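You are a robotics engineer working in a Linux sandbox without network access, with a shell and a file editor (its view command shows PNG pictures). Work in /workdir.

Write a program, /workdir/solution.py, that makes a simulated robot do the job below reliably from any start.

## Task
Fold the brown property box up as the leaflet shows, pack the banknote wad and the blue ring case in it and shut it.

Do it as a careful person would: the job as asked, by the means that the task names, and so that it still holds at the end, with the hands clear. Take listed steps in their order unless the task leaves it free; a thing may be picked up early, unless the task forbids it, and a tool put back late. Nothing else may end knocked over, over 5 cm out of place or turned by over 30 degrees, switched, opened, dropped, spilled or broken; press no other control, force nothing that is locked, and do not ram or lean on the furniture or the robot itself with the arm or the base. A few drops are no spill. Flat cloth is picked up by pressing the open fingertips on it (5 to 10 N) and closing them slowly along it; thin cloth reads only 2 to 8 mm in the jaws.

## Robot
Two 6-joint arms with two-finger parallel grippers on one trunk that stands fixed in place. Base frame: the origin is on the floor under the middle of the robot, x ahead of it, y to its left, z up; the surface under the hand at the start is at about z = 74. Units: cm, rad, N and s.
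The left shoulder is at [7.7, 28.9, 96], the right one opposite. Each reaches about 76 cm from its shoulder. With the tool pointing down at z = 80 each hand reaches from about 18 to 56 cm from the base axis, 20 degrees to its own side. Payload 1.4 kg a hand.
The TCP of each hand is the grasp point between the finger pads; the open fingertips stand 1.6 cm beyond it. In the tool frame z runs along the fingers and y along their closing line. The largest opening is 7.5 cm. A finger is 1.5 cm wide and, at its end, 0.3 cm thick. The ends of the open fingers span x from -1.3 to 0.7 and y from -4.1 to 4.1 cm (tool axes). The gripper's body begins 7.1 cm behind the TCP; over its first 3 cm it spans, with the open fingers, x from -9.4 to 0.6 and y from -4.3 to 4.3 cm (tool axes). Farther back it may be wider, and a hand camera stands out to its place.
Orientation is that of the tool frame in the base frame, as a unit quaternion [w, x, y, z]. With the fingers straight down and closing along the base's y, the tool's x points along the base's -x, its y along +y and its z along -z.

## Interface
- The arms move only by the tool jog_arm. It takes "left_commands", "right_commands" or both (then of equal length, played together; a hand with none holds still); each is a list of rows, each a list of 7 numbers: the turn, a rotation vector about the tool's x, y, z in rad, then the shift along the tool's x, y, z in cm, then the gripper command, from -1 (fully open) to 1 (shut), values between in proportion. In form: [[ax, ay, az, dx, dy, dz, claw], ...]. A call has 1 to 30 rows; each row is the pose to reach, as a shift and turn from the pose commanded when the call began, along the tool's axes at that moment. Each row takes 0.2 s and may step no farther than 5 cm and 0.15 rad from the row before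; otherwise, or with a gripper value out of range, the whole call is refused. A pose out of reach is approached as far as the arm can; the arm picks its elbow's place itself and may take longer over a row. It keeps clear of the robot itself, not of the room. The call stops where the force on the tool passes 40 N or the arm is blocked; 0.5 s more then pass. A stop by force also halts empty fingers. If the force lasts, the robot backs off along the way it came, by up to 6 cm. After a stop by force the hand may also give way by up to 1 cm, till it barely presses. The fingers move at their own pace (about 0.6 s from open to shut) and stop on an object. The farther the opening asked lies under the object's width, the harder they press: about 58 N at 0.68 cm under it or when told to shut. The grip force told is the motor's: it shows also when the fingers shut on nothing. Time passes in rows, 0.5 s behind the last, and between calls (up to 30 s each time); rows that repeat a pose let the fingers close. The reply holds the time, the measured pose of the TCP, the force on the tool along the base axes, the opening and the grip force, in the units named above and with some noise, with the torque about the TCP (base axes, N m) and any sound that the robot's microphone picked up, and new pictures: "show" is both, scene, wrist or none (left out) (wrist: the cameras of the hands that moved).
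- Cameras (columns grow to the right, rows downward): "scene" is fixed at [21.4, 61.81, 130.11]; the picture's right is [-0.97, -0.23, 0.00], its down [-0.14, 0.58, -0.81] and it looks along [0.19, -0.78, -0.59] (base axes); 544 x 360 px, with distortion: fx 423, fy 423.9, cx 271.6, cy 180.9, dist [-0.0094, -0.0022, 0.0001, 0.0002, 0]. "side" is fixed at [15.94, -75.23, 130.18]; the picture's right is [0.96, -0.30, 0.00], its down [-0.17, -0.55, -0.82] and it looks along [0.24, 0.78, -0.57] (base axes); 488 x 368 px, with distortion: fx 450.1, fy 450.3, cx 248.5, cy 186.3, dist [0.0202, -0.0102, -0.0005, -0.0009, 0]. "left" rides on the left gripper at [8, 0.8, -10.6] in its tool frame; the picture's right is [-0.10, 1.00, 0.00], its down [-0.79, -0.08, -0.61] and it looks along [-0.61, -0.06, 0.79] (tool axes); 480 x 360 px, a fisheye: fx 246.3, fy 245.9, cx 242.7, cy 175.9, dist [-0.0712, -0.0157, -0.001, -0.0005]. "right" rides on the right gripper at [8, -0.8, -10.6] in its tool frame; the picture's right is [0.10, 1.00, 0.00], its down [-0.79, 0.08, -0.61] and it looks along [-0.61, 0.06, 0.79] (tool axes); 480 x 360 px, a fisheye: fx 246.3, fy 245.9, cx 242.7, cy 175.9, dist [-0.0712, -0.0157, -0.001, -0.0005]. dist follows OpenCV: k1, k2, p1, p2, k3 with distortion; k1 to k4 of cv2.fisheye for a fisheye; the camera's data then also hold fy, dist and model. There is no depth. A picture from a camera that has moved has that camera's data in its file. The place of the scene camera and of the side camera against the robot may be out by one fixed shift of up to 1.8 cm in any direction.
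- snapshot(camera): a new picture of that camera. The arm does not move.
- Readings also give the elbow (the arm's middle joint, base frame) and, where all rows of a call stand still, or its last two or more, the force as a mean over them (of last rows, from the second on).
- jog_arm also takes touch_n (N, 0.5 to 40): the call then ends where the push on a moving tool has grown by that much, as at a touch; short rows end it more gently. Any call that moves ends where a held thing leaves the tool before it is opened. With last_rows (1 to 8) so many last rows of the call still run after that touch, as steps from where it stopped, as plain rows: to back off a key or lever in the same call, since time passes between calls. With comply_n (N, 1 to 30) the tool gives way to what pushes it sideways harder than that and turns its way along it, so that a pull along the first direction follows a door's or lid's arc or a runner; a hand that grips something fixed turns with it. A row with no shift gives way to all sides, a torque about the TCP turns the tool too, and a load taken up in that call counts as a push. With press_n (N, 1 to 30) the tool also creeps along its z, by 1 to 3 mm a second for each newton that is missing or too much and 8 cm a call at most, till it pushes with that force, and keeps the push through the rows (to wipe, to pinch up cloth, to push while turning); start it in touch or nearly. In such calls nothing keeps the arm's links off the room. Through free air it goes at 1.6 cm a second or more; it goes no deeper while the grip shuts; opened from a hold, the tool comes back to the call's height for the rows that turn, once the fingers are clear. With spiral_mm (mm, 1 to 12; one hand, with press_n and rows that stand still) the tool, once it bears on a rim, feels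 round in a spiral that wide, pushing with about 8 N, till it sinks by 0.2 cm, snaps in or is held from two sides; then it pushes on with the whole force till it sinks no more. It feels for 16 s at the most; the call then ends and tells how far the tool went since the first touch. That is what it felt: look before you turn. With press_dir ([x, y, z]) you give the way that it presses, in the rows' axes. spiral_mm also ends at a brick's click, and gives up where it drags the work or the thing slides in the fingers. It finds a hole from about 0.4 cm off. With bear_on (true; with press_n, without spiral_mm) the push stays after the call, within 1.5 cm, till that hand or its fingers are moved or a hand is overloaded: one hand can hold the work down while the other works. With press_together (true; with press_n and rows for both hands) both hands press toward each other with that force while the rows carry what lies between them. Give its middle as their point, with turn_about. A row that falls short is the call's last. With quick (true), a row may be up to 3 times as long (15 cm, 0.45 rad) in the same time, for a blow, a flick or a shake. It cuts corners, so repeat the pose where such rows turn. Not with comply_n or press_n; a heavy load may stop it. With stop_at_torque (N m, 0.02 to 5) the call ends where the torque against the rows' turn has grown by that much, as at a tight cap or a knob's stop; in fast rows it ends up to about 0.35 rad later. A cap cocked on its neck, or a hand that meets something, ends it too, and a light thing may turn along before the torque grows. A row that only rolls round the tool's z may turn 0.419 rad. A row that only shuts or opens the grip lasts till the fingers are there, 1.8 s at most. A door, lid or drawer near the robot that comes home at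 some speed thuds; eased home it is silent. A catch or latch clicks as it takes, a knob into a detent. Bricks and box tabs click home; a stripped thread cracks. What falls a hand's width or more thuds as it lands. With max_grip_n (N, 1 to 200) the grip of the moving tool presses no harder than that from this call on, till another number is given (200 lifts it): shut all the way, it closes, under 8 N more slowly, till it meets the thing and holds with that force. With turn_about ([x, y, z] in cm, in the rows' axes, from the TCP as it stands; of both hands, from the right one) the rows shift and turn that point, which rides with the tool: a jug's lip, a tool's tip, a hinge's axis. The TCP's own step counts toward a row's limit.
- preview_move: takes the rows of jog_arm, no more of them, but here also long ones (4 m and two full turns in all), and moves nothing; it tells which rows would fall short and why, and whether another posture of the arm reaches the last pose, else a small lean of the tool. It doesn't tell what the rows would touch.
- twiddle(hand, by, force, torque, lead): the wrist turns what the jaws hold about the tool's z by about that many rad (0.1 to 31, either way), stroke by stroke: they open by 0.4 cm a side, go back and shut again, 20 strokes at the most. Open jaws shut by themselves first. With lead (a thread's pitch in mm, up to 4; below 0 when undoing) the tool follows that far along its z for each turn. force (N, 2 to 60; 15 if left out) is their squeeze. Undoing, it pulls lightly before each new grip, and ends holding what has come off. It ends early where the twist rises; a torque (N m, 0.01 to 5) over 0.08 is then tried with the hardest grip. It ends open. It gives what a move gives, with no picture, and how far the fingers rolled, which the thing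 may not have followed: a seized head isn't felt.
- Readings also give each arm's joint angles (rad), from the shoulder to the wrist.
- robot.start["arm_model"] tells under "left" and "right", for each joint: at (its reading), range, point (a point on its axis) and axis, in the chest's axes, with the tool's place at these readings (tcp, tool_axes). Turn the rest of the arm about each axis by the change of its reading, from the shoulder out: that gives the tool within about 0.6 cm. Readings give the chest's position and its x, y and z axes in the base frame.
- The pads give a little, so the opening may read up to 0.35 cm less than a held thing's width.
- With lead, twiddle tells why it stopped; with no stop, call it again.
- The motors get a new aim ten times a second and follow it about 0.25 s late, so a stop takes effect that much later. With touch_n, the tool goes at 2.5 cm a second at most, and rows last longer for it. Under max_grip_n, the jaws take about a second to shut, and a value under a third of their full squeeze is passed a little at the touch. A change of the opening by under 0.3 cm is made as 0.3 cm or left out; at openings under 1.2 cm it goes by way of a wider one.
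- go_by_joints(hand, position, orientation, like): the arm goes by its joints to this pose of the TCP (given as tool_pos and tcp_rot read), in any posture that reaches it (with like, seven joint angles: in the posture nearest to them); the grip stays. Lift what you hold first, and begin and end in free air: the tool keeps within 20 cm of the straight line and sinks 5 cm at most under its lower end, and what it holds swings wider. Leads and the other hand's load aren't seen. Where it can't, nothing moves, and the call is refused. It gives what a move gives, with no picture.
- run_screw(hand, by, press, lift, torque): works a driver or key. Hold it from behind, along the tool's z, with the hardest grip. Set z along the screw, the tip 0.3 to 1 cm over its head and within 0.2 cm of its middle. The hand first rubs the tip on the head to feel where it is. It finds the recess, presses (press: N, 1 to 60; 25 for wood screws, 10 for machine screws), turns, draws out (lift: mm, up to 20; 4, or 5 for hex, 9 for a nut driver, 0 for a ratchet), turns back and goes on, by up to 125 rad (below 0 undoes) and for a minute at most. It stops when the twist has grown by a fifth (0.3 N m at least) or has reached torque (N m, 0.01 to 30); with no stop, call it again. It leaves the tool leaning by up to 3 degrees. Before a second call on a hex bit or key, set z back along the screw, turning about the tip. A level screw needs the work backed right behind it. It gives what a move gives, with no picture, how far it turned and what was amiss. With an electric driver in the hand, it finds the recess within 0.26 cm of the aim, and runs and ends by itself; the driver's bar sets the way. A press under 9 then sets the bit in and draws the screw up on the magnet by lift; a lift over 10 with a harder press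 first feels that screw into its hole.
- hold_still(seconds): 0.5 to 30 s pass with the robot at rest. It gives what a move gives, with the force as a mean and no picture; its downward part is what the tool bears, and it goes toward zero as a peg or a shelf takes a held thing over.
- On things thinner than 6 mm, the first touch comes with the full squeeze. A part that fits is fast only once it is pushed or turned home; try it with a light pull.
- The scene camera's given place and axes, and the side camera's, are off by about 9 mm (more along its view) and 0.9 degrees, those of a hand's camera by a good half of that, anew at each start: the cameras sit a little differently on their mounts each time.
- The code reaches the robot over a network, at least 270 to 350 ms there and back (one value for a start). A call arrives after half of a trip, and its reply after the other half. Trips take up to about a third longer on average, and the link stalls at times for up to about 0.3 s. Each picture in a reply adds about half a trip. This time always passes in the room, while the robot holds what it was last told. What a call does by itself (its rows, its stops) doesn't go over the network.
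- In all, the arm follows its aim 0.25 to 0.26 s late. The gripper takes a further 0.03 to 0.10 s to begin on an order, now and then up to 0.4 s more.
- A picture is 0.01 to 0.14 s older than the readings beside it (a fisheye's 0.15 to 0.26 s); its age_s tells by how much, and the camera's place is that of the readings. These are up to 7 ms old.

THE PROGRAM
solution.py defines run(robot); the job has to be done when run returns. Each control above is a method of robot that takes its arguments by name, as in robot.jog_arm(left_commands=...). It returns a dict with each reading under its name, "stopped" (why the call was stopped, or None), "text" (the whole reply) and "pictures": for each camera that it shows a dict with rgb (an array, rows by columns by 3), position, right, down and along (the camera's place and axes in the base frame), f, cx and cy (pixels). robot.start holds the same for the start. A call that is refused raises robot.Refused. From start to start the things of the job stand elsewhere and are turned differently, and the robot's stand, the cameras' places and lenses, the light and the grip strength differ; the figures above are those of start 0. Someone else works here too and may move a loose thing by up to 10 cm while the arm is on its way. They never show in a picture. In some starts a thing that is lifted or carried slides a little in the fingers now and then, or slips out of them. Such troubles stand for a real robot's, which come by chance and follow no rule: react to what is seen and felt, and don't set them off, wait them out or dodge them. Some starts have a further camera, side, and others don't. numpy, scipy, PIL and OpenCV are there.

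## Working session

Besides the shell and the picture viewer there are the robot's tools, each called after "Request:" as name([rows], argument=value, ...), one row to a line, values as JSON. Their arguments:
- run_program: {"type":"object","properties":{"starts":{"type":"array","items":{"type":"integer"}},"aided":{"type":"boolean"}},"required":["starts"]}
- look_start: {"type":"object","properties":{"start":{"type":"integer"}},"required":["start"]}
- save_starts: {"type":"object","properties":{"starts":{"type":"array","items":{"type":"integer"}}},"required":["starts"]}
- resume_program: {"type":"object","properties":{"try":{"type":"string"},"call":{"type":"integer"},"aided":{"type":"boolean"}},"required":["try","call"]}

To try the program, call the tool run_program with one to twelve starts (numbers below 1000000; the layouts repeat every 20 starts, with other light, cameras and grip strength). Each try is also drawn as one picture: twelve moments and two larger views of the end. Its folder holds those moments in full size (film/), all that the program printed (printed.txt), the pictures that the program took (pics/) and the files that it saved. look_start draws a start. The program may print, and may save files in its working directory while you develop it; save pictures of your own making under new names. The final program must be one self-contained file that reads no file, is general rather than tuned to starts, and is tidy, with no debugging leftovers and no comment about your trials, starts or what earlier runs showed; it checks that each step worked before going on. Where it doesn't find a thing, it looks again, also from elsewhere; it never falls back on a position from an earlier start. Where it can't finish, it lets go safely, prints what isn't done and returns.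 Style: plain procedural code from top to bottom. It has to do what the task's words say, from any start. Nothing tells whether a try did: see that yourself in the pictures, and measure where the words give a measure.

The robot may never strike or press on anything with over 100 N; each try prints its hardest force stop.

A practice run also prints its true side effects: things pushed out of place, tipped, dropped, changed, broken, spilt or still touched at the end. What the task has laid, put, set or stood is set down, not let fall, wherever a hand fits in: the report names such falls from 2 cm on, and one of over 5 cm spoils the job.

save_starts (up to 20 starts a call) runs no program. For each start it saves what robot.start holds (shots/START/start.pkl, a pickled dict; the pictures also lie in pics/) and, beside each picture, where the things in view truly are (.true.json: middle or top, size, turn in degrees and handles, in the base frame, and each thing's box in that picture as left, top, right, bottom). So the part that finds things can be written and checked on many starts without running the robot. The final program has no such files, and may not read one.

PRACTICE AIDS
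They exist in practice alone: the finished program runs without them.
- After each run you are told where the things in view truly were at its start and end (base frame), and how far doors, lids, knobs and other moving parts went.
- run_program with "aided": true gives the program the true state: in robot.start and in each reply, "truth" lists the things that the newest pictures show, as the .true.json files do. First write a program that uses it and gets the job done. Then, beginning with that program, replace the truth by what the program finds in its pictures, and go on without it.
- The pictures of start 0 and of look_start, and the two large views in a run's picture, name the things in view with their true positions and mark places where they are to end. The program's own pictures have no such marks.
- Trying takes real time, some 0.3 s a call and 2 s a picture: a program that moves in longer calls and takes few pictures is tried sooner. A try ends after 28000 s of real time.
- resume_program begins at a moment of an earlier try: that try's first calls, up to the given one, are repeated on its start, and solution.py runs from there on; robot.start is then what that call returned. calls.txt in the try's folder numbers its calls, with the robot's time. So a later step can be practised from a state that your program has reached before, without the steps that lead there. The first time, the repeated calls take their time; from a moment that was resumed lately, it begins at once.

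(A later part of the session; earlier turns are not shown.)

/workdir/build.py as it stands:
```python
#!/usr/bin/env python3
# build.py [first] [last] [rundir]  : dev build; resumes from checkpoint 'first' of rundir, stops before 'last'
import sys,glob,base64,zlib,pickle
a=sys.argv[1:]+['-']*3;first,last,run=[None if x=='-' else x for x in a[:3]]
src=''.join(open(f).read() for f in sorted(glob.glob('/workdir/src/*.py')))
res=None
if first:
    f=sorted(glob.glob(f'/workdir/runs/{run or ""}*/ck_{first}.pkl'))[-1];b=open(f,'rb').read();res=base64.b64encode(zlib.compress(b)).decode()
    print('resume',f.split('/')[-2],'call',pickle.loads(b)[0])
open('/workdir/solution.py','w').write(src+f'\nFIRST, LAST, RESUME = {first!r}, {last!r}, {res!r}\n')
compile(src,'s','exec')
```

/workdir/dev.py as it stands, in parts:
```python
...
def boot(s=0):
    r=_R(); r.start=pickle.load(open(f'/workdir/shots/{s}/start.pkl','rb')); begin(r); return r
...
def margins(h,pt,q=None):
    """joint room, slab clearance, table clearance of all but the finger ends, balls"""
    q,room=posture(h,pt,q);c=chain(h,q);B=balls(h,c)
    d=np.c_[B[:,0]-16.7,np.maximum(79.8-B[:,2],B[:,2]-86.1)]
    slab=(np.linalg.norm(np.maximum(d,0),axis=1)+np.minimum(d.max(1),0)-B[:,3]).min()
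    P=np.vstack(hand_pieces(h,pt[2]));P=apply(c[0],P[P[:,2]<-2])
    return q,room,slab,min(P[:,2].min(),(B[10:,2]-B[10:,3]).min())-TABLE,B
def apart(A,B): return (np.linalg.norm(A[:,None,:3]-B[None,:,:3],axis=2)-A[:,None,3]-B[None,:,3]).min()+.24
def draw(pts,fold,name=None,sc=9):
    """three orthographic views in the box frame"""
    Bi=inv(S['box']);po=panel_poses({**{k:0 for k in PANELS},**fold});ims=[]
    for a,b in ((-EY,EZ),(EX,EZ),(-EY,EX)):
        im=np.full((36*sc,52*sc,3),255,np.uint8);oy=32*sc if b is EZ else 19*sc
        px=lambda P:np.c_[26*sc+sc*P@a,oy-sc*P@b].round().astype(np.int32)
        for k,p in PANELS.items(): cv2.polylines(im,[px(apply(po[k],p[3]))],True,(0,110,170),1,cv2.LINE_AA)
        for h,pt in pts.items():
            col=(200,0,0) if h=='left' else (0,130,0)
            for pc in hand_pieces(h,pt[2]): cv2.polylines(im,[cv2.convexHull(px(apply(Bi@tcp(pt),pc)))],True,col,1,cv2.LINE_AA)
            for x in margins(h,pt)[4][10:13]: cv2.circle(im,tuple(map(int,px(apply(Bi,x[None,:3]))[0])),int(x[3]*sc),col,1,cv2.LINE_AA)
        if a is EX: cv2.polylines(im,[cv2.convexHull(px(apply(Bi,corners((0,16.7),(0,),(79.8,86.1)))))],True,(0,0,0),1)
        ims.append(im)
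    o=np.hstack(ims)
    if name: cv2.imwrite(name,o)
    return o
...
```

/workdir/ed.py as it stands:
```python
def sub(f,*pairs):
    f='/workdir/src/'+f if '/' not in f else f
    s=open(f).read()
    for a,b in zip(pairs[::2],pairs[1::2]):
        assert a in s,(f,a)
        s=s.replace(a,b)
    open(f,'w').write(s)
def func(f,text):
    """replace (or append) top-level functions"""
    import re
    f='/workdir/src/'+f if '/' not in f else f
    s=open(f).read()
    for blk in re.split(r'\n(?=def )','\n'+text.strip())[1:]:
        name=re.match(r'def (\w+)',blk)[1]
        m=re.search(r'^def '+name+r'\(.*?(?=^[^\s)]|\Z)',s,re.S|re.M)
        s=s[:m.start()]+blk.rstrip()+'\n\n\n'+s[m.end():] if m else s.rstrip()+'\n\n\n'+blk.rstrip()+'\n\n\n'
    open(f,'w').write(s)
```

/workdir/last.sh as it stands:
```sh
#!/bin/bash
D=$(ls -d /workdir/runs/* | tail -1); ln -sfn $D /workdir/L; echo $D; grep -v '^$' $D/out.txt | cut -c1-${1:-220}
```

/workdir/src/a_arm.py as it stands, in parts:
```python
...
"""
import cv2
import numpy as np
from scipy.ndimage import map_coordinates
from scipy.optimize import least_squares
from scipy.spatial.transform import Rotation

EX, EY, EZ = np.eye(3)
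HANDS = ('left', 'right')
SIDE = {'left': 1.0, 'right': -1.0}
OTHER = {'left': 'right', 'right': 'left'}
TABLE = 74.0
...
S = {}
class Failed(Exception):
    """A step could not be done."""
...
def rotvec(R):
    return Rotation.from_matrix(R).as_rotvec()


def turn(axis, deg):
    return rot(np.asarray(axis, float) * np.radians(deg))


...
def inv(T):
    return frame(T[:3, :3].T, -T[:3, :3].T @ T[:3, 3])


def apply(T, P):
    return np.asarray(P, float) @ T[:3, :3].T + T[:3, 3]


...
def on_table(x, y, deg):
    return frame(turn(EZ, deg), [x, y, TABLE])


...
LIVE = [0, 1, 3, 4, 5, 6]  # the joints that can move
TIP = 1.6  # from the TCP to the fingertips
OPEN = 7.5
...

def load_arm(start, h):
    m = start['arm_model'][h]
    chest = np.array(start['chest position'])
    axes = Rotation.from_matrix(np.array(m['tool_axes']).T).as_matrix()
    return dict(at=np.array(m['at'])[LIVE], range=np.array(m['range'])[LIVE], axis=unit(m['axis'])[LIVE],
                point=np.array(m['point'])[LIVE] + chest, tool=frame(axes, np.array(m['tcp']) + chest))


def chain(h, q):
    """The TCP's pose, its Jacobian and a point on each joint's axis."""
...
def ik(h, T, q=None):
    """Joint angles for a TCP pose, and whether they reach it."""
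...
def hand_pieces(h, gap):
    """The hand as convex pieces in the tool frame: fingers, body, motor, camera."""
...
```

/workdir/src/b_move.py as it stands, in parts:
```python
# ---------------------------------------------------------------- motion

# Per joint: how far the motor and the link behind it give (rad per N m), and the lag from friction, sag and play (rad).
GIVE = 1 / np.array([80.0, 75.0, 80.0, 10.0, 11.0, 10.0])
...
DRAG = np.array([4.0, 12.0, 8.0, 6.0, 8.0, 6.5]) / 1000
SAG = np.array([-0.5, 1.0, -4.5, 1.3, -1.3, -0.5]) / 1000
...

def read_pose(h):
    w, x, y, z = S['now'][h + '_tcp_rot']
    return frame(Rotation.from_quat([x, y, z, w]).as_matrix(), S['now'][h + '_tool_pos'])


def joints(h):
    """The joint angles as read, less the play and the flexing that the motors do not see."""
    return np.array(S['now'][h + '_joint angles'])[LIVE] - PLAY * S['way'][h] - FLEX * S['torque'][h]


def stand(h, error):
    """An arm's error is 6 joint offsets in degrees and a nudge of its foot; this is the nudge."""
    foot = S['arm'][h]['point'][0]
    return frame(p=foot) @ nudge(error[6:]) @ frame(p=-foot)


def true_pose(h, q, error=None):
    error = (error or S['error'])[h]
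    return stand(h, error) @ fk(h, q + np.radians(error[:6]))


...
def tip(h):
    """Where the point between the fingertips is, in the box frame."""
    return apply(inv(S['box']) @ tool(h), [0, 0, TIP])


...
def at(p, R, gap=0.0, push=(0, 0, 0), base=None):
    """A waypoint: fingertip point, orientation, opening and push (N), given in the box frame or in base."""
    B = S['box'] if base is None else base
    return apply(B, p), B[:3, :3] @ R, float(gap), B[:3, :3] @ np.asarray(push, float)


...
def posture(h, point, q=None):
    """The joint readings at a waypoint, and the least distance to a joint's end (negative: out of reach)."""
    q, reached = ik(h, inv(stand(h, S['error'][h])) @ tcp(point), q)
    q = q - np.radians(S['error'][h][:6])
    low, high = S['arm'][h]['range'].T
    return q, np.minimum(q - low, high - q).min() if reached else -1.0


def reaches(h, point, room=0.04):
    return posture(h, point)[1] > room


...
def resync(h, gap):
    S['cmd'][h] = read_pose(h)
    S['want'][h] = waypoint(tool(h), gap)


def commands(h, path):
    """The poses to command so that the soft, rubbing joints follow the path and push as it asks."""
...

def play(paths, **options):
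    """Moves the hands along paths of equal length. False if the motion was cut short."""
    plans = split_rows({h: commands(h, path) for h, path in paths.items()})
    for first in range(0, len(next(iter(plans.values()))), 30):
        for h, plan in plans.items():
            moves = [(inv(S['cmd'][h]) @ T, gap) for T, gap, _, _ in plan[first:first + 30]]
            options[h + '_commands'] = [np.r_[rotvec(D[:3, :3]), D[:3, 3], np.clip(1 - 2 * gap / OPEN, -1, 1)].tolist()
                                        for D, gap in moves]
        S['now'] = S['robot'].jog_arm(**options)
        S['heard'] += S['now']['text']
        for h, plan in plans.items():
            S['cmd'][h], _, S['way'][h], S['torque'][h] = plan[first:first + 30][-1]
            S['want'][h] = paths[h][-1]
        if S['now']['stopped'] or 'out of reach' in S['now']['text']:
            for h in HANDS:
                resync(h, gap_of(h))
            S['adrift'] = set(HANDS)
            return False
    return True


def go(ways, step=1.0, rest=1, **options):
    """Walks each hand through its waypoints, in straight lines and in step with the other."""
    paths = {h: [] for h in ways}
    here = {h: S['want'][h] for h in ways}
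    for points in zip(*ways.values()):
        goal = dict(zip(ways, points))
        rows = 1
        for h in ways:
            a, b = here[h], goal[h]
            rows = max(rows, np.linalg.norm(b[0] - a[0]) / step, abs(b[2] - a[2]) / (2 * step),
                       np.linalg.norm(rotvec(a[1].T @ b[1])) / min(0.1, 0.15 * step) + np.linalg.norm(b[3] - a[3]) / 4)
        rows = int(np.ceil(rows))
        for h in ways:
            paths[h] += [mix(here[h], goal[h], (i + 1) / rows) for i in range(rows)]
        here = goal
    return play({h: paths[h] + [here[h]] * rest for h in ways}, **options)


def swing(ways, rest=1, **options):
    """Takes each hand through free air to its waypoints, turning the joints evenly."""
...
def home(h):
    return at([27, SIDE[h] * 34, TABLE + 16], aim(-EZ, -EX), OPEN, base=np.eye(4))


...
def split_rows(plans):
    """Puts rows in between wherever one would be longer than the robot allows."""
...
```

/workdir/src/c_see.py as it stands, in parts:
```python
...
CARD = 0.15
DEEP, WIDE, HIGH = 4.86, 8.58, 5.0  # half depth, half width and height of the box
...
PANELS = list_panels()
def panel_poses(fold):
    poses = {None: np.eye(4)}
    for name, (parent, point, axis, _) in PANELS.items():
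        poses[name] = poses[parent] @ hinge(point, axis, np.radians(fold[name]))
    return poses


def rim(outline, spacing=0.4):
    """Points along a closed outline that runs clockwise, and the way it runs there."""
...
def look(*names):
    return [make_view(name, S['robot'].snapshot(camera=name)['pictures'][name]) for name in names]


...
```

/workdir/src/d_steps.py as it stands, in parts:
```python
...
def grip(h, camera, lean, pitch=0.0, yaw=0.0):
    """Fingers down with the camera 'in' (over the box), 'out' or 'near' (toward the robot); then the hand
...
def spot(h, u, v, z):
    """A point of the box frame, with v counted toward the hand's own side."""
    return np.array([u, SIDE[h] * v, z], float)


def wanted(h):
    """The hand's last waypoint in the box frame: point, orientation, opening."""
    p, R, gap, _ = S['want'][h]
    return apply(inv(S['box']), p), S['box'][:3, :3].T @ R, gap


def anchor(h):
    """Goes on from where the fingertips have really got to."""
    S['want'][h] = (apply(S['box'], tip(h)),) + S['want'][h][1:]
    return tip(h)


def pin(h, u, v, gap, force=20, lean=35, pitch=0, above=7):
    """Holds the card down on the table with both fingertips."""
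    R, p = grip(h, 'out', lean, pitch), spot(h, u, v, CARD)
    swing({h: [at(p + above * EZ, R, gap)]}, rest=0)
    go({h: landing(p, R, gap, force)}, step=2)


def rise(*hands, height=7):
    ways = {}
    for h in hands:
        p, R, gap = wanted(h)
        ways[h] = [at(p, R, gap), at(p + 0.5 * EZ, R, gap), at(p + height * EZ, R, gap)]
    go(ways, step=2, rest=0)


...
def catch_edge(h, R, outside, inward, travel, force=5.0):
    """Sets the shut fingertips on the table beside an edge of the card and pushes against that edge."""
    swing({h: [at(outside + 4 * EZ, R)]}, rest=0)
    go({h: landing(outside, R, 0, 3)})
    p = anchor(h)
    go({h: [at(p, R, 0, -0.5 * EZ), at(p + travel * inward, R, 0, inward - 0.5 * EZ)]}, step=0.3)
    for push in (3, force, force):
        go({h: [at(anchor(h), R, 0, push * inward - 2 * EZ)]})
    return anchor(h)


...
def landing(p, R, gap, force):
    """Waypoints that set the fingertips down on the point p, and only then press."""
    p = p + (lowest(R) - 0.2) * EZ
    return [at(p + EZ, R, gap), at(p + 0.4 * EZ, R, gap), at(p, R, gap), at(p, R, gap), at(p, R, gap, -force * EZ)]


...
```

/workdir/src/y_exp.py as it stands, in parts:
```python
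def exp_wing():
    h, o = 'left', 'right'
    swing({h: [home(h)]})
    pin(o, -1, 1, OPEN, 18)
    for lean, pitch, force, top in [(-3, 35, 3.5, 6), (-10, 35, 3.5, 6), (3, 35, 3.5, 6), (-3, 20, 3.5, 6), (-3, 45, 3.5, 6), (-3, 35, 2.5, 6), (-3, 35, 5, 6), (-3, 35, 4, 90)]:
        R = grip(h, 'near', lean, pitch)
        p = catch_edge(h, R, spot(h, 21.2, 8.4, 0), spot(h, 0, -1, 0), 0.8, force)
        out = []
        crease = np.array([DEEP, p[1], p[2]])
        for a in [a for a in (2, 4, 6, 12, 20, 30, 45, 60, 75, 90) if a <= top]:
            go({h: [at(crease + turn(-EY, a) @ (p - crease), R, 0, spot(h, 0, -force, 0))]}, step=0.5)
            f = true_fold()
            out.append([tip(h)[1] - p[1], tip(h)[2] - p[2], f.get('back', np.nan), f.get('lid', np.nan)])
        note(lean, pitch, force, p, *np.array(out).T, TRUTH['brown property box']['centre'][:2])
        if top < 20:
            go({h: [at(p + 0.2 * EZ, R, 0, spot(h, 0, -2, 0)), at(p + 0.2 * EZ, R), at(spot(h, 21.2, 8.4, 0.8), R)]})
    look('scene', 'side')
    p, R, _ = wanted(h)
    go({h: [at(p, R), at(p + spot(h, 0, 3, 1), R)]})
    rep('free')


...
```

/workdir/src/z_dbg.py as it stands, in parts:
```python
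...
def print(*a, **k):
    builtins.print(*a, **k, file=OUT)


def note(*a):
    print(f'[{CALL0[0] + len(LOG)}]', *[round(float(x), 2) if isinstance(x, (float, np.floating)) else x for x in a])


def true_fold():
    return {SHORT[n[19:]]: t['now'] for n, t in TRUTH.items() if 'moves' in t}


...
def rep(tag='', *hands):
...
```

Request:
resume_program(try="017_start13", call=60, aided=true)

```text
start 13: the program ran to its end; ended at 292 s after 92 calls; force stops 0; side effects: property box is still touched; property box front is still touched; picture: runs/020_start13/film.png
truly, at the start (base frame, cm): brown property box middle [31.1, -2.1, 74.1], turned -105.0 degrees; banknote wad middle [44.8, 27.8, 74.9], turned 92.0 degrees; brown property box inside top [31.5, -2.2, 74.2], turned -105.0 degrees; blue ring case middle [43.9, -28.7, 75.2], turned 85.0 degrees; brown property box right back ear middle [35.4, -14.0, 74.1], turned to 0.0 degrees (shut 90.0, open 0.0); brown property box right lid wing middle [42.9, -15.1, 74.1], turned to 0.0 degrees (shut 90.0, open 0.0); brown property box right inner wall middle [26.9, -18.0, 74.1], turned to -0.0 degrees (shut 90.0, open 0.0); brown property box right wall top middle [27.6, -15.5, 74.1], turned to -0.0 degrees (shut 90.0, open 0.0); brown property box right outer wall middle [28.3, -12.8, 74.1], turned to -0.0 degrees (shut 90.0, open 0.0); brown property box left front ear middle [26.8, 9.8, 74.1], turned to -0.0 degrees (shut 90.0, open 0.0); brown property box left outer wall middle [33.9, 8.7, 74.1], turned to -0.0 degrees (shut 90.0, open 0.0); brown property box left wall top middle [34.6, 11.3, 74.1], turned to -0.0 degrees (shut 90.0, open 0.0); brown property box back wall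 middle [38.2, -3.9, 74.1], turned to -0.0 degrees (shut 90.0, open 0.0); brown property box lid middle [45.2, -5.8, 74.1], turned to -0.0 degrees (shut 90.0, open 0.0); brown property box front wall middle [24.0, -0.2, 74.1], turned to 0.0 degrees (shut 90.0, open 0.0); brown property box left inner wall middle [35.3, 13.9, 74.1], turned to -0.0 degrees (shut 90.0, open 0.0)
truly, at the end (base frame, cm): brown property box middle [33.1, 0.8, 74.1], turned -93.0 degrees; banknote wad middle [44.8, 27.8, 74.9], turned 92.0 degrees; brown property box inside top [33.5, 0.8, 74.2], turned -93.0 degrees; blue ring case middle [43.9, -28.7, 75.2], turned 85.0 degrees; brown property box front wall middle [25.8, 1.2, 74.1], turned to 0.0 degrees (shut 90.0, open 0.0); brown property box back wall middle [40.5, 0.4, 74.1], turned to -0.0 degrees (shut 90.0, open 0.0); brown property box right outer wall middle [32.5, -10.3, 74.1], turned to 0.0 degrees (shut 90.0, open 0.0); brown property box right front ear middle [25.4, -9.2, 74.1], turned to 0.0 degrees (shut 90.0, open 0.0); brown property box right back ear middle [39.7, -10.0, 74.1], turned to 0.0 degrees (shut 90.0, open 0.0); brown property box right wall top middle [32.4, -13.0, 74.1], turned to 0.1 degrees (shut 90.0, open 0.0); brown property box left outer wall middle [33.7, 11.9, 74.1], turned to -0.0 degrees (shut 90.0, open 0.0); brown property box left front ear middle [26.5, 11.6, 74.1], turned to 0.0 degrees (shut 90.0, open 0.0); brown property box right inner wall middle [32.2, -15.7, 74.1], turned to -0.0 degrees (shut 90.0, open 0.0); brown property box left back ear middle [40.9, 10.8, 74.1], turned to 0.0 degrees (shut 90.0, open 0.0); brown property box lid middle [47.7, 0.0, 74.1], turned to 0.1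 degrees (shut 90.0, open 0.0); brown property box left wall top middle [33.9, 14.6, 74.1], turned to 0.1 degrees (shut 90.0, open 0.0)
truly, parts that move: brown property box right back ear turns from 90 (shut) to 0 (open) degrees: 0 at the start, 0 to 0 on the way, 0 at the end; brown property box right lid wing turns from 90 (shut) to 0 (open) degrees: 0 at the start, 0 to 0 on the way, 0 at the end; brown property box right inner wall turns from 90 (shut) to 0 (open) degrees: -0 at the start, -0 to -0 on the way, -0 at the end; brown property box right wall top turns from 90 (shut) to 0 (open) degrees: -0 at the start, -0 to 0.1 on the way, 0.1 at the end; brown property box right outer wall turns from 90 (shut) to 0 (open) degrees: -0 at the start, -0 to -0 on the way, 0 at the end; brown property box left front ear turns from 90 (shut) to 0 (open) degrees: -0 at the start, -0 to -0 on the way, 0 at the end; brown property box left outer wall turns from 90 (shut) to 0 (open) degrees: -0 at the start, -0 to -0 on the way, -0 at the end; brown property box left wall top turns from 90 (shut) to 0 (open) degrees: -0 at the start, -0 to 0.1 on the way, 0.1 at the end
```

```bash
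cd /workdir && ./last.sh 400
```

```text
/workdir/runs/020_start13
[60] == before back
[72] -3 35 3.5 [21.15  7.26  0.39] [-0.01  0.01 -0.01] [0.18 0.7  1.4 ] [0.1 1.8 3.1] [0.  0.8 2. ] [33.1, 0.8]
[82] -10 35 3.5 [21.21  7.18  0.39] [ 0.08 -1.79 -2.18] [0.23 0.91 1.81] [ 0.5 -0.  -0. ] [0.1 0.4 0.4] [33.1, 0.8]
[92] 3 35 3.5 [21.12  7.23  0.33] [0.04 0.04 0.07] [0.13 0.83 1.29] [0.  2.2 3.4] [0.3 0.9 1.8] [33.1, 0.8]
[102] -3 20 3.5 [21.17  7.18  0.19] [0.1  0.06 0.1 ] [0.2  0.76 1.19] [0.1 1.9 3. ] [0.2 0.7 1.5] [33.1, 0.8]
[112] -3 45 3.5 [20.87  7.22  0.38] [ 0.05  0.03 -0.03] [0.27 0.88 1.41] [0.3 1.9 3.5] [0.1 0.8 1.9] [33.1, 0.8]
[122] -3 35 2.5 [21.14  7.2   0.39] [ 0.03 -0.07 -1.06] [0.04 0.78 1.3 ] [ 0.   1.7 -0. ] [0.2 0.9 0.1] [33.1, 0.8]
[132] -3 35 5 [21.13  7.14  0.34] [0.   0.02 0.05] [0.19 0.84 1.34] [0.  2.1 3.4] [0.1 0.7 1.6] [33.1, 0.8]
[149] -3 35 4 [21.14  7.14  0.35] [ 0.04 -0.04 -0.07 -2.74 -2.73 -2.72 -2.8  -2.71 -2.65 -2.77] [ 0.25  0.71  1.44  3.73  6.12  8.56 12.   14.83 16.46 17.13] [ 0.4  1.7  3.1 -0.  -0.  -0.  -0.  -0.  -0.  -0. ] [-0.   0.5  2.   0.1  0.1  0.1  0.1  0.1  0.1  0.1] [33.1, 0.8]
[152] free t=291 box [33.1, 0.8, 74.1] y-3 t0 
[152] after back t=291 box [33.1, 0.8, 74.1] y-3 t0 
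[152] == before front
[152] cpu 1.57
```

```bash
cd /workdir && python3 - <<'E'
from ed import *
func('b_move.py','''
def felt(h):
    """The force (N, box frame) with which the fingertips push, from how far the joints lag their orders."""
    read = np.array(S['now'][h + '_joint angles'])[LIVE]
    lag = ik(h, S['cmd'][h], read)[0] - ik(h, read_pose(h), read)[0] - SAG - S['way'][h] * DRAG
    T, J, _ = chain(h, read)
    arms = (J[:3] + np.cross(J[3:].T, TIP * T[:3, 2]).T).T / 100
    return S['box'][:3, :3].T @ np.linalg.lstsq(arms * (GIVE / DRAG)[:, None], lag / DRAG, rcond=None)[0]
''')
func('y_exp.py','''
def exp_wing():
    h, o = 'left', 'right'
    swing({h: [home(h)]})
    pin(o, -0.5, 1, OPEN, 20)
    for lean, pitch, force, top in [(0, 30, 5.5, 90)]:
        R = grip(h, 'near', lean, pitch)
        p = catch_edge(h, R, spot(h, 21.2, 8.4, 0), spot(h, 0, -1, 0), 0.8, force)
        crease = np.array([DEEP, p[1], p[2]])
        for a in [a for a in (2, 4, 6, 9, 12, 16, 20, 25, 30, 45, 60, 75, 90) if a <= top]:
            R = grip(h, 'near', min(14, a * 3), pitch)
            go({h: [at(crease + turn(-EY, a) @ (p - crease), R, 0, spot(h, 0, -force, 0))]}, step=0.5)
            rep(f'{a} {felt(h)}', h)
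    look('scene', 'side')
    p, R, _ = wanted(h)
    go({h: [at(p, R), at(p + spot(h, 0, 3, 1), R)]})
    rep('free')
''')
E
./build.py back front 017
```

```text
resume 017_start13 call 60
```

Request:
resume_program(try="017_start13", call=60, aided=true)

```text
start 13: the program ran to its end; ended at 182 s after 25 calls; force stops 0; side effects: property box is still touched; picture: runs/021_start13/film.png
truly, at the start (base frame, cm): brown property box middle [31.1, -2.1, 74.1], turned -105.0 degrees; banknote wad middle [44.8, 27.8, 74.9], turned 92.0 degrees; brown property box inside top [31.5, -2.2, 74.2], turned -105.0 degrees; blue ring case middle [43.9, -28.7, 75.2], turned 85.0 degrees; brown property box right back ear middle [35.4, -14.0, 74.1], turned to 0.0 degrees (shut 90.0, open 0.0); brown property box right lid wing middle [42.9, -15.1, 74.1], turned to 0.0 degrees (shut 90.0, open 0.0); brown property box right inner wall middle [26.9, -18.0, 74.1], turned to -0.0 degrees (shut 90.0, open 0.0); brown property box right wall top middle [27.6, -15.5, 74.1], turned to -0.0 degrees (shut 90.0, open 0.0); brown property box right outer wall middle [28.3, -12.8, 74.1], turned to -0.0 degrees (shut 90.0, open 0.0); brown property box left front ear middle [26.8, 9.8, 74.1], turned to -0.0 degrees (shut 90.0, open 0.0); brown property box left outer wall middle [33.9, 8.7, 74.1], turned to -0.0 degrees (shut 90.0, open 0.0); brown property box left wall top middle [34.6, 11.3, 74.1], turned to -0.0 degrees (shut 90.0, open 0.0); brown property box back wall middle [38.2, -3.9, 74.1], turned to -0.0 degrees (shut 90.0, open 0.0); brown property box lid middle [45.2, -5.8, 74.1], turned to -0.0 degrees (shut 90.0, open 0.0); brown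 property box front wall middle [24.0, -0.2, 74.1], turned to 0.0 degrees (shut 90.0, open 0.0); brown property box left inner wall middle [35.3, 13.9, 74.1], turned to -0.0 degrees (shut 90.0, open 0.0)
truly, at the end (base frame, cm): brown property box middle [33.2, 0.7, 74.1], turned -93.0 degrees; banknote wad middle [44.8, 27.8, 74.9], turned 92.0 degrees; brown property box inside top [33.6, 0.7, 74.2], turned -93.0 degrees; blue ring case middle [43.9, -28.7, 75.2], turned 85.0 degrees; brown property box front wall middle [25.9, 1.2, 74.1], turned to 0.0 degrees (shut 90.0, open 0.0); brown property box back wall middle [40.5, 0.3, 74.1], turned to 0.1 degrees (shut 90.0, open 0.0); brown property box right outer wall middle [32.5, -10.3, 74.1], turned to 0.0 degrees (shut 90.0, open 0.0); brown property box right front ear middle [25.4, -9.2, 74.1], turned to 0.0 degrees (shut 90.0, open 0.0); brown property box right back ear middle [39.7, -10.1, 74.1], turned to 0.0 degrees (shut 90.0, open 0.0); brown property box right wall top middle [32.3, -13.1, 74.1], turned to 0.1 degrees (shut 90.0, open 0.0); brown property box left outer wall middle [33.8, 11.8, 74.1], turned to 0.0 degrees (shut 90.0, open 0.0); brown property box left front ear middle [26.6, 11.6, 74.1], turned to 0.0 degrees (shut 90.0, open 0.0); brown property box right inner wall middle [32.2, -15.7, 74.1], turned to -0.0 degrees (shut 90.0, open 0.0); brown property box left back ear middle [41.0, 10.7, 74.1], turned to 0.0 degrees (shut 90.0, open 0.0); brown property box lid middle [47.7, -0.1, 74.1], turned to -0.1 degrees (shut 90.0, open 0.0); brown property box left wall top middle [34.0, 14.5, 74.1], turned to 0.1 degrees (shut 90.0, open 0.0)
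truly, parts that move: brown property box right back ear turns from 90 (shut) to 0 (open) degrees: 0 at the start, 0 to 0 on the way, 0 at the end; brown property box right lid wing turns from 90 (shut) to 0 (open) degrees: 0 at the start, 0 to 0 on the way, 0 at the end; brown property box right inner wall turns from 90 (shut) to 0 (open) degrees: -0 at the start, -0 to -0 on the way, -0 at the end; brown property box right wall top turns from 90 (shut) to 0 (open) degrees: -0 at the start, -0 to 0.1 on the way, 0.1 at the end; brown property box right outer wall turns from 90 (shut) to 0 (open) degrees: -0 at the start, -0 to -0 on the way, 0 at the end; brown property box left front ear turns from 90 (shut) to 0 (open) degrees: -0 at the start, -0 to -0 on the way, 0 at the end; brown property box left outer wall turns from 90 (shut) to 0 (open) degrees: -0 at the start, -0 to -0 on the way, 0 at the end; brown property box left wall top turns from 90 (shut) to 0 (open) degrees: -0 at the start, -0 to 0.1 on the way, 0.1 at the end
```

```bash
cd /workdir && ./last.sh 400
```

```text
/workdir/runs/021_start13
[60] == before back
[70] 2 [-0.66 -5.05  1.02] t=155 box [33.1, 0.8, 74.1] y-3 t0 back=1 | l tip [21.    6.94  0.55] err [ 0.01 -0.28 -0.29] gap 0.0
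[71] 4 [-0.41 -5.1   1.02] t=156 box [33.1, 0.7, 74.1] y-3 t0 back=2 lid=1 | l tip [21.    6.98  1.21] err [ 0.04 -0.24 -0.19] gap 0.0
[72] 6 [-0.81 -4.78  1.57] t=158 box [33.2, 0.7, 74.1] y-3 t0 back=4 lid=2 | l tip [20.94  6.86  1.76] err [ 0.04 -0.37 -0.2 ] gap 0.0
[73] 9 [-1.35 -4.46  1.9 ] t=159 box [33.2, 0.7, 74.1] y-3 t0 back=6 lid=4 | l tip [20.86  6.9   2.54] err [ 0.06 -0.33 -0.26] gap 0.0
[74] 12 [ 0.25 -0.63  1.03] t=160 box [33.2, 0.7, 74.1] y-3 t0  | l tip [19.86  4.26  4.04] err [-0.79 -2.97  0.4 ] gap 0.0
[75] 16 [-0.27 -0.16  1.15] t=162 box [33.2, 0.7, 74.1] y-3 t0  | l tip [19.96  4.1   5.29] err [-0.41 -3.12  0.57] gap 0.0
[76] 20 [-0.79  0.25  1.09] t=164 box [33.2, 0.7, 74.1] y-3 t0  | l tip [20.12  3.78  6.77] err [ 0.1  -3.44  0.97] gap 0.0
[77] 25 [-0.28 -0.2   0.2 ] t=166 box [33.2, 0.7, 74.1] y-3 t0  | l tip [19.66  3.85  8.22] err [ 0.17 -3.38  1.12] gap 0.0
[78] 30 [-0.37  0.12  0.53] t=167 box [33.2, 0.7, 74.1] y-3 t0  | l tip [18.86  3.77  9.35] err [ 0.03 -3.45  1.01] gap 0.0
[79] 45 [ 0.   -0.19  0.01] t=170 box [33.2, 0.7, 74.1] y-3 t0  | l tip [16.39  3.87 12.81] err [ 0.12 -3.35  1.12] gap 0.0
[80] 60 [ 0.94 -0.92 -1.23] t=173 box [33.2, 0.7, 74.1] y-3 t0  | l tip [13.1   4.07 15.48] err [ 0.17 -3.15  1.22] gap 0.0
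[81] 75 [ 0.41 -0.6  -0.73] t=176 box [33.2, 0.7, 74.1] y-3 t0  | l tip [ 9.35  4.08 17.26] err [ 0.32 -3.14  1.4 ] gap 0.0
[82] 90 [ 0.94 -1.12 -1.31] t=179 box [33.2, 0.7, 74.1] y-3 t0  | l tip [ 5.28  4.19 17.99] err [ 0.42 -3.04  1.58] gap 0.0
[85] free t=182 box [33.2, 0.7, 74.1] y-3 t0 
[85] after back t=182 box [33.2, 0.7, 74.1] y-3 t0 
[85] == before front
[85] cpu 0.68
```

```bash
cd /workdir && python3 - <<'E'
from ed import *
sub('z_dbg.py',"{v:.0f}","{v:.3g}")
func('y_exp.py','''
def exp_wing():
    h, o = 'left', 'right'
    swing({h: [home(h)]})
    pin(o, 0.5, 4, 6, 20, lean=40)
    R = grip(h, 'near', 0)
    p = spot(h, 14, 3, CARD)
    swing({h: [at(p + 4 * EZ, R)]})
    go({h: landing(p, R, 0, 5)})
    p = anchor(h)
    for f in (1, 2, 3, 4, 5, 6, 8):
        go({h: [at(p, R, 0, (-f, 0, -5))]})
        note('mu', f, felt(h), tip(h) - p)
    anchor(h)
    rise(h)
    R = grip(h, 'out', 0, -3)
    note(posture(h, at(spot(h, -11, 5, 0), R)))
    p = catch_edge(h, R, spot(h, -11, 5, 0), EX, 0.8, 7)
    rep('caught', h)
    crease = np.array([-DEEP, p[1], p[2]])
    for a, n in [(3, 7), (6, 7), (9, 7), (12, 7), (16, 7), (20, 6), (25, 5), (30, 4), (45, 2), (60, 1)]:
        Q = turn(EY, a)
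        go({h: [at(crease + Q @ (p - crease), R, 0, n * Q[:, 0])]}, step=0.4)
        rep(f'{a} {Q.T @ felt(h)}', h)
    look('scene', 'side')
    for u in (-7, -6, -5, -4, -3, -4, -5, -6, -7, -8, -9):
        go({h: [at(spot(h, u, 5, 3.5), R)]})
        rep(f'{u} {felt(h)}', h)
''')
E
./build.py back front 017
```

```text
resume 017_start13 call 60
```

Request:
resume_program(try="017_start13", call=60, aided=true)

```text
start 13: the program ran to its end; ended at 192 s after 42 calls; force stops 0; side effects: property box is still touched; picture: runs/022_start13/film.png
truly, at the start (base frame, cm): brown property box middle [31.1, -2.1, 74.1], turned -105.0 degrees; banknote wad middle [44.8, 27.8, 74.9], turned 92.0 degrees; brown property box inside top [31.5, -2.2, 74.2], turned -105.0 degrees; blue ring case middle [43.9, -28.7, 75.2], turned 85.0 degrees; brown property box right back ear middle [35.4, -14.0, 74.1], turned to 0.0 degrees (shut 90.0, open 0.0); brown property box right lid wing middle [42.9, -15.1, 74.1], turned to 0.0 degrees (shut 90.0, open 0.0); brown property box right inner wall middle [26.9, -18.0, 74.1], turned to -0.0 degrees (shut 90.0, open 0.0); brown property box right wall top middle [27.6, -15.5, 74.1], turned to -0.0 degrees (shut 90.0, open 0.0); brown property box right outer wall middle [28.3, -12.8, 74.1], turned to -0.0 degrees (shut 90.0, open 0.0); brown property box left front ear middle [26.8, 9.8, 74.1], turned to -0.0 degrees (shut 90.0, open 0.0); brown property box left outer wall middle [33.9, 8.7, 74.1], turned to -0.0 degrees (shut 90.0, open 0.0); brown property box left wall top middle [34.6, 11.3, 74.1], turned to -0.0 degrees (shut 90.0, open 0.0); brown property box back wall middle [38.2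, -3.9, 74.1], turned to -0.0 degrees (shut 90.0, open 0.0); brown property box lid middle [45.2, -5.8, 74.1], turned to -0.0 degrees (shut 90.0, open 0.0); brown property box front wall middle [24.0, -0.2, 74.1], turned to 0.0 degrees (shut 90.0, open 0.0); brown property box left inner wall middle [35.3, 13.9, 74.1], turned to -0.0 degrees (shut 90.0, open 0.0)
truly, at the end (base frame, cm): brown property box middle [33.0, 0.8, 74.1], turned -92.0 degrees; banknote wad middle [44.8, 27.8, 74.9], turned 92.0 degrees; brown property box inside top [33.4, 0.8, 74.2], turned -92.0 degrees; blue ring case middle [43.9, -28.7, 75.2], turned 85.0 degrees; brown property box right outer wall middle [32.6, -10.3, 74.1], turned to 0.0 degrees (shut 90.0, open 0.0); brown property box back wall middle [40.4, 0.5, 74.1], turned to 0.0 degrees (shut 90.0, open 0.0); brown property box right back ear middle [39.8, -9.9, 74.1], turned to 0.1 degrees (shut 90.0, open 0.0); brown property box right wall top middle [32.5, -13.0, 74.1], turned to 0.1 degrees (shut 90.0, open 0.0); brown property box right front ear middle [25.4, -9.3, 74.1], turned to 0.0 degrees (shut 90.0, open 0.0); brown property box front wall middle [25.7, 1.1, 74.1], turned to 0.0 degrees (shut 90.0, open 0.0); brown property box right inner wall middle [32.3, -15.7, 74.1], turned to -0.0 degrees (shut 90.0, open 0.0); brown property box left back ear middle [40.7, 10.9, 74.1], turned to 0.1 degrees (shut 90.0, open 0.0); brown property box lid middle [47.6, 0.2, 74.1], turned to -0.0 degrees (shut 90.0, open 0.0); brown property box left outer wall middle [33.5, 11.9, 74.1], turned to 0.1 degrees (shut 90.0, open 0.0); brown property box right lid wing middle [47.4, -9.4, 74.1], turned to 0.1 degrees (shut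 90.0, open 0.0); brown property box left wall top middle [33.6, 14.6, 74.1], turned to 0.1 degrees (shut 90.0, open 0.0)
truly, parts that move: brown property box right back ear turns from 90 (shut) to 0 (open) degrees: 0 at the start, 0 to 0.1 on the way, 0.1 at the end; brown property box right lid wing turns from 90 (shut) to 0 (open) degrees: 0 at the start, 0 to 0.1 on the way, 0.1 at the end; brown property box right inner wall turns from 90 (shut) to 0 (open) degrees: -0 at the start, -0 to -0 on the way, -0 at the end; brown property box right wall top turns from 90 (shut) to 0 (open) degrees: -0 at the start, -0 to 0.1 on the way, 0.1 at the end; brown property box right outer wall turns from 90 (shut) to 0 (open) degrees: -0 at the start, -0 to -0 on the way, 0 at the end; brown property box left front ear turns from 90 (shut) to 0 (open) degrees: -0 at the start, -0 to -0 on the way, 0 at the end; brown property box left outer wall turns from 90 (shut) to 0 (open) degrees: -0 at the start, -0 to 0.1 on the way, 0.1 at the end; brown property box left wall top turns from 90 (shut) to 0 (open) degrees: -0 at the start, -0 to 0.1 on the way, 0.1 at the end
```

```bash
cd /workdir && ./last.sh 400
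```

```text
/workdir/runs/022_start13
[60] == before back
[66] mu 1 [-1.07  0.51 -3.85] [-0.18 -0.18  0.05]
[67] mu 2 [-2.08  0.51 -4.01] [-0.13 -0.2   0.07]
[68] mu 3 [-2.77  0.1  -5.86] [-0.   -0.23  0.07]
[69] mu 4 [-3.94  0.29 -5.34] [-0.04 -0.22  0.05]
[70] mu 5 [-4.97  0.43 -5.21] [ 0.01 -0.26  0.06]
[71] mu 6 [-5.5   0.39 -5.71] [-0.41 -0.28  0.04]
[72] mu 8 [-5.67  0.43 -6.07] [-2.2   0.06  0.09]
[73] (array([ 1.08,  0.52,  2.12,  0.45,  1.53, -0.52]), np.float64(0.9377959773928954))
[74] >> ['left hand out of reach, approached as far as the arm can: row 7 (row 7: the arm would meet the other arm; short by 0.4 cm and 0.017 rad)']
[75] >> ['left hand out of reach, approached as far as the arm can: row 1 (row 1: the arm would meet the other arm; short by 0.9 cm and 0.07 rad)']
[76] >> ['left hand out of reach, approached as far as the arm can: row 1 (row 1: the arm would meet the other arm; short by 0.3 cm and 0.052 rad)']
[77] >> ['left hand out of reach, approached as far as the arm can: row 1 (row 1: the arm would meet the other arm; short by 0.5 cm and 0.105 rad)']
[78] >> ['left hand out of reach, approached as far as the arm can: row 1 (row 1: the arm would meet the other arm; short by 0.4 cm and 0.087 rad)']
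[79] >> ['left hand out of reach, approached as far as the arm can: row 1 (row 1: the arm would meet the other arm; short by 0.4 cm and 0.087 rad)']
[79] caught t=168 box [33.0, 0.8, 74.1] y-2 t0  | l tip [3.49 1.06 6.37] err [-0. -0. -0.] gap 0.0
[80] >> ['left hand out of reach, approached as far as the arm can: row 1 (row 1: the arm would meet the other arm; short by 0.4 cm and 0.07 rad)']
[80] 3 [ 0.52  0.16 -0.93] t=169 box [33.0, 0.8, 74.1] y-2 t0  | l tip [3.47 1.07 6.33] err [-0.  0.  0.] gap 0.0
[81] >> ['left hand out of reach, approached as far as the arm can: row 1 (row 1: the arm would meet the other arm; short by 0.5 cm and 0.07 rad)']
[81] 6 [ 0.55  0.15 -0.61] t=170 box [33.0, 0.8, 74.1] y-2 t0  | l tip [3.47 1.07 6.33] err [-0.  0. -0.] gap 0.0
[82] >> ['left hand out of reach, approached as far as the arm can: row 1 (row 1: the arm would meet the other arm; short by 0.6 cm and 0.07 rad)']
[82] 9 [0.47 0.13 0.34] t=171 box [33.0, 0.8, 74.1] y-2 t0  | l tip [3.48 1.07 6.34] err [-0.  0. -0.] gap 0.0
[83] >> ['left hand out of reach, approached as far as the arm can: row 1 (row 1: the arm would meet the other arm; short by 0.6 cm and 0.07 rad)']
[83] 12 [0.17 0.24 1.17] t=172 box [33.0, 0.8, 74.1] y-2 t0  | l tip [3.49 1.07 6.35] err [-0. -0. -0.] gap 0.0
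[84] >> ['left hand out of reach, approached as far as the arm can: row 1 (row 1: the arm would meet the other arm; short by 0.7 cm and 0.07 rad)']
[84] 16 [-0.29  0.4   1.87] t=173 box [33.0, 0.8, 74.1] y-2 t0  | l tip [3.5  1.06 6.36] err [0. 0. 0.] gap 0.0
[85] >> ['left hand out of reach, approached as far as the arm can: row 1 (row 1: the arm would meet the other arm; short by 0.8 cm and 0.07 rad)']
[85] 20 [-0.46  0.39  1.97] t=174 box [33.0, 0.8, 74.1] y-2 t0  | l tip [3.57 1.05 6.37] err [-0. -0. -0.] gap 0.0
[86] >> ['left hand out of reach, approached as far as the arm can: row 1 (row 1: the arm would meet the other arm; short by 1.0 cm and 0.07 rad)']
[86] 25 [-0.63  0.39  1.92] t=175 box [33.0, 0.8, 74.1] y-2 t0  | l tip [3.65 1.04 6.38] err [0. 0. 0.] gap 0.0
[87] >> ['left hand out of reach, approached as far as the arm can: row 1 (row 1: the arm would meet the other arm; short by 0.9 cm and 0.07 rad)']
[87] 30 [-0.79  0.39  1.86] t=177 box [33.0, 0.8, 74.1] y-2 t0  | l tip [3.72 1.03 6.38] err [0. 0. 0.] gap 0.0
[88] >> ['left hand out of reach, approached as far as the arm can: row 1 (row 1: the arm would meet the other arm; short by 1.1 cm and 0.07 rad)']
[88] 45 [-1.25  0.39  1.59] t=178 box [33.0, 0.8, 74.1] y-2 t0  | l tip [3.85 1.02 6.38] err [-0. -0.  0.] gap 0.0
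[89] >> ['left hand out of reach, approached as far as the arm can: row 1 (row 1: the arm would meet the other arm; short by 1.1 cm and 0.052 rad)']
[89] 60 [-1.61  0.39  1.21] t=179 box [33.0, 0.8, 74.1] y-2 t0  | l tip [3.9  1.02 6.37] err [-0.  0.  0.] gap 0.0
[92] >> ['left hand out of reach, approached as far as the arm can: row 1 (row 1: the arm would meet the other arm; short by 1.0 cm and 0.087 rad)']
[92] -7 [ 0.14  0.45 -0.6 ] t=181 box [33.0, 0.8, 74.1] y-2 t0  | l tip [3.93 1.02 6.35] err [-0.  0. -0.] gap 0.0
[93] >> ['left hand out of reach, approached as far as the arm can: row 1 (row 1: the arm would meet the other arm; short by 1.0 cm and 0.087 rad)']
[93] -6 [ 0.14  0.45 -0.6 ] t=182 box [33.0, 0.8, 74.1] y-2 t0  | l tip [3.93 1.02 6.35] err [ 0. -0.  0.] gap 0.0
[94] >> ['left hand out of reach, approached as far as the arm can: row 1 (row 1: the arm would meet the other arm; short by 0.9 cm and 0.105 rad)']
[94] -5 [ 0.14  0.45 -0.6 ] t=183 box [33.0, 0.8, 74.1] y-2 t0  | l tip [3.93 1.02 6.35] err [ 0. -0.  0.] gap 0.0
[95] >> ['left hand out of reach, approached as far as the arm can: row 1 (row 1: the arm would meet the other arm; short by 0.9 cm and 0.105 rad)']
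[95] -4 [ 0.14  0.45 -0.6 ] t=184 box [33.0, 0.8, 74.1] y-2 t0  | l tip [3.93 1.02 6.35] err [ 0. -0.  0.] gap 0.0
[96] >> ['left hand out of reach, approached as far as the arm can: row 1 (row 1: the arm would meet the other arm; short by 0.8 cm and 0.105 rad)']
[96] -3 [ 0.14  0.45 -0.6 ] t=186 box [33.0, 0.8, 74.1] y-2 t0  | l tip [3.93 1.02 6.35] err [ 0. -0.  0.] gap 0.0
[97] >> ['left hand out of reach, approached as far as the arm can: row 1 (row 1: the arm would meet the other arm; short by 1.0 cm and 0.105 rad)']
[97] -4 [ 0.14  0.45 -0.6 ] t=187 box [33.0, 0.8, 74.1] y-2 t0  | l tip [3.93 1.02 6.35] err [ 0. -0.  0.] gap 0.0
[98] >> ['left hand out of reach, approached as far as the arm can: row 1 (row 1: the arm would meet the other arm; short by 0.8 cm and 0.105 rad)']
[98] -5 [ 0.14  0.45 -0.6 ] t=188 box [33.0, 0.8, 74.1] y-2 t0  | l tip [3.93 1.02 6.35] err [ 0. -0.  0.] gap 0.0
[99] >> ['left hand out of reach, approached as far as the arm can: row 1 (row 1: the arm would meet the other arm; short by 1.0 cm and 0.087 rad)']
[99] -6 [ 0.14  0.45 -0.6 ] t=189 box [33.0, 0.8, 74.1] y-2 t0  | l tip [3.93 1.02 6.35] err [ 0. -0.  0.] gap 0.0
[100] >> ['left hand out of reach, approached as far as the arm can: row 1 (row 1: the arm would meet the other arm; short by 1.0 cm and 0.087 rad)']
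[100] -7 [ 0.14  0.45 -0.6 ] t=190 box [33.0, 0.8, 74.1] y-2 t0  | l tip [3.93 1.02 6.35] err [-0.  0. -0.] gap 0.0
[101] >> ['left hand out of reach, approached as far as the arm can: row 1 (row 1: the arm would meet the other arm; short by 1.0 cm and 0.087 rad)']
[101] -8 [ 0.14  0.45 -0.6 ] t=191 box [33.0, 0.8, 74.1] y-2 t0  | l tip [3.93 1.02 6.35] err [0. 0. 0.] gap 0.0
[102] >> ['left hand out of reach, approached as far as the arm can: row 1 (row 1: the arm would meet the other arm; short by 1.1 cm and 0.087 rad)']
[102] -9 [ 0.14  0.45 -0.6 ] t=192 box [33.0, 0.8, 74.1] y-2 t0  | l tip [3.93 1.02 6.35] err [-0.  0.  0.] gap 0.0
[102] after back t=192 box [33.0, 0.8, 74.1] y-2 t0 
[102] == before front
[102] cpu 1.87
```

```bash
cd /workdir && python3 - <<'E'
from ed import *
sub('a_arm.py','''# ---------------------------------------------------------------- motion
''' if False else '''def load_arm(start, h):''','''# Balls round the left hand (tool frame and radius), by which the robot keeps it off itself.
BALLS = np.array([[8.76, 0.86, -11.8, 1.33], [4.51, 0.3, -13.75, 0.8], [-0.8, 3, -7.6, 1.1], [-0.8, -3, -7.6, 1.1],
                  [-8.7, 3.3, -7.8, 0.8], [-8.7, -3.3, -7.8, 0.8], [-4.06, 0, -13.1, 2.55], [-1.8, 0, -4.4, 1.9],
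                  [-0.2, 0, -0.9, 0.9], [-4.46, 0, -17.3, 3.5]])
SHELF = np.array([[-20, -60, 79.8], [16.7, 60, 86.1]])  # the plate that carries the arms


def load_arm(start, h):''')
func('a_arm.py','''
def balls(h, q):
    """Centres and radii of balls round the hand (the first nine), the wrist and the forearm."""
    T, J, P = chain(h, q)
    axis = J[3:, 4] * np.sign(J[3:, 4] @ (P[4] - P[3]))
    centres = np.vstack([apply(T, BALLS[:, :3] * [1, SIDE[h], 1]), P[4] + 3 * axis, P[4] - axis, P[3],
                         0.75 * P[3] + 0.25 * P[2], (P[3] + P[2]) / 2])
    return centres, np.r_[BALLS[:, 3], 3.7, 3.6, 5, 3.5, 3.5]


def off_block(P, low, high):
    """Distances of points from a block."""
    return np.linalg.norm(np.maximum(0, np.maximum(low - P, P - high)), axis=-1)
''')
func('b_move.py','''
def play(paths, **options):
    """Moves the hands along paths of equal length."""
    plans = split_rows({h: commands(h, path) for h, path in paths.items()})
    for first in range(0, len(next(iter(plans.values()))), 30):
        for h, plan in plans.items():
            moves = [(inv(S['cmd'][h]) @ T, gap) for T, gap, _, _ in plan[first:first + 30]]
            options[h + '_commands'] = [np.r_[rotvec(D[:3, :3]), D[:3, 3], np.clip(1 - 2 * gap / OPEN, -1, 1)].tolist()
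                                        for D, gap in moves]
        S['now'] = S['robot'].jog_arm(**options)
        S['heard'] += S['now']['text']
        for h, plan in plans.items():
            S['cmd'][h], _, S['way'][h], S['torque'][h] = plan[first:first + 30][-1]
            S['want'][h] = paths[h][-1]
        if S['now']['stopped'] or 'out of reach' in S['now']['text']:
            for h in HANDS:
                resync(h, S['want'][h][2])
            S['adrift'] = set(HANDS)
            raise Failed('a move was cut short')


def clearances(h, q, gap, things, other=None):
    """How far the hand and arm keep from the other arm, the robot's plate, the table and the points of things."""
    centres, radii = balls(h, q)
    others, sizes = balls(OTHER[h], joints(OTHER[h]) if other is None else other)
    T, pieces = true_pose(h, q), np.array(hand_pieces(h, gap))
    wrist = apply(stand(h, S['error'][h]), centres[9:])
    return np.array([(cdist(centres, others) - radii[:, None] - sizes).min(),
                     (off_block(centres, *SHELF) - radii).min(),
                     min(apply(T, pieces)[..., 2].min(), (wrist[:, 2] - radii[9:]).min()) - TABLE,
                     min(off_block(apply(inv(T), things)[:, None], pieces.min(1), pieces.max(1)).min(),
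                         (cdist(things, wrist) - radii[9:]).min())])


def travel(h, goal, rest=0):
    """Takes a hand through free air to a waypoint, round the other arm and the things on the table."""
    here, things = S['want'][h], obstacles()
    ends = [clearances(h, posture(h, point)[0], point[2], things) for point in (here, goal)]
    need = np.minimum(np.minimum(*ends), 2.0) - 0.3
    routes = []
    for first, second in sorted(product(DETOURS, repeat=2), key=lambda pair: np.linalg.norm(pair, axis=1).sum()):
        route = [(p + np.multiply(shift, [1, SIDE[h], 1]), R, gap, np.zeros(3))
                 for (p, R, gap, _), shift in ((here, first), (goal, second)) if any(shift)] + [goal]
        if all(reaches(h, point, 0) for point in route[:-1]):
            stops = [np.r_[posture(h, point)[0], point[2]] for point in [here] + route]
            spare = min((clearances(h, q, b[6], things) - need).min()
                        for a, b in zip(stops, stops[1:]) for q in np.linspace(a[:6], b[:6], 3 + int(np.abs(b - a)[:6].max() / 0.1)))
            routes.append((spare, route))
            if spare >= 0:
                break
    spare, route = max(routes, key=lambda option: option[0])
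    if spare < 0: note('tight route', h, spare, need)
    if spare < -1.5:
        raise Failed(f'the {h} hand has no clear way')
    swing({h: route}, rest=rest)
    if h in S['adrift']:
        x, y, z, w = Rotation.from_matrix(S['cmd'][h][:3, :3]).as_quat().tolist()
        S['now'] = S['robot'].go_by_joints(hand=h, position=S['cmd'][h][:3, 3].tolist(), orientation=[w, x, y, z],
                                           like=list(S['now'][h + '_joint angles']))
        S['adrift'].remove(h)
''')
sub('b_move.py','''

def read_pose(h):''','''DETOURS = [(0, 0, 0), (0, 0, 5), (0, 7, 3), (-4, 3, 8), (0, 15, 6), (0, 8, 15)]


def read_pose(h):''')
sub('a_arm.py','import cv2\n','from itertools import product\n\nimport cv2\n','from scipy.spatial.transform','from scipy.spatial.distance import cdist\nfrom scipy.spatial.transform')
func('c_see.py','''
def obstacles():
    """Points on the box as it stands."""
    poses = panel_poses(S['fold'])
    return np.vstack([apply(S['box'] @ poses[name], np.vstack([outline, rim(outline, 1.5)[0], outline.mean(0)]))
                      for name, (_, _, _, outline) in PANELS.items()])
''')
sub('d_steps.py',"swing({h: [at(p + above * EZ, R, gap)]}, rest=0)","travel(h, at(p + above * EZ, R, gap))","swing({h: [at(outside + 4 * EZ, R)]}, rest=0)","travel(h, at(outside + 3 * EZ, R))")
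func('y_exp.py','''
def exp_wing():
    h, o = 'left', 'right'
    swing({h: [home(h)]})
    pin(o, 4.5, 5, 7, 18, lean=40)
    R = grip(h, 'out', 0, -3)
    p = catch_edge(h, R, spot(h, -11, 6, 0), EX, 0.8, 7)
    rep('caught', h)
    crease = np.array([-DEEP, p[1], p[2]])
    for a, n in [(3, 7), (6, 7), (9, 7), (12, 7), (16, 7), (20, 6), (25, 5), (30, 4), (45, 2), (60, 1)]:
        Q = turn(EY, a)
        go({h: [at(crease + Q @ (p - crease), R, 0, n * Q[:, 0])]}, step=0.4)
        rep(f'{a} {Q.T @ felt(h)}', h)
    look('scene', 'side')
    if true_fold()['front'] < 30: return
    for u in (-7, -6, -5, -4, -3, -4, -5, -6, -7, -8, -9):
        go({h: [at(spot(h, u, 6, 3.5), R)]})
        note(u, felt(h), tip(h), true_fold()['front'])
''')
s=open('/workdir/dev.py').read()
a=s.index('_X=np'); b=s.index('def draw')
s=s[:a]+'''def margins(h,pt,opt=None):
    """joint room and clearances (arm, slab, table, things)"""
    q,room=posture(h,pt); o=posture(OTHER[h],opt or home(OTHER[h]))[0]
    return np.r_[room,clearances(h,q,pt[2],obstacles(),o)]
'''+s[b:].replace("for x in margins(h,pt)[4][10:13]","for x in np.c_[balls(h,posture(h,pt)[0])][9:13]")
open('/workdir/dev.py','w').write(s)
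E
python3 - <<'E'
from dev import *
import time
boot(0); S['box']=on_table(33,0,-3)
h,o='left','right'
hold=at(spot(o,4.5,5,0.15),grip(o,'out',40),7)
t=time.time()
for u in (-11,-5,-1): print(margins(h,at(spot(h,u,6,1),grip(h,'out',0,-3)),hold))
print(time.time()-t)
E
./build.py back front 017
```

```text
[0.97 5.01 1.57 0.98 1.09]
[0.89 1.6  7.57 0.98 0.92]
[ 0.82  1.12 11.56  0.98  2.18]
0.06000804901123047
resume 017_start13 call 60
```

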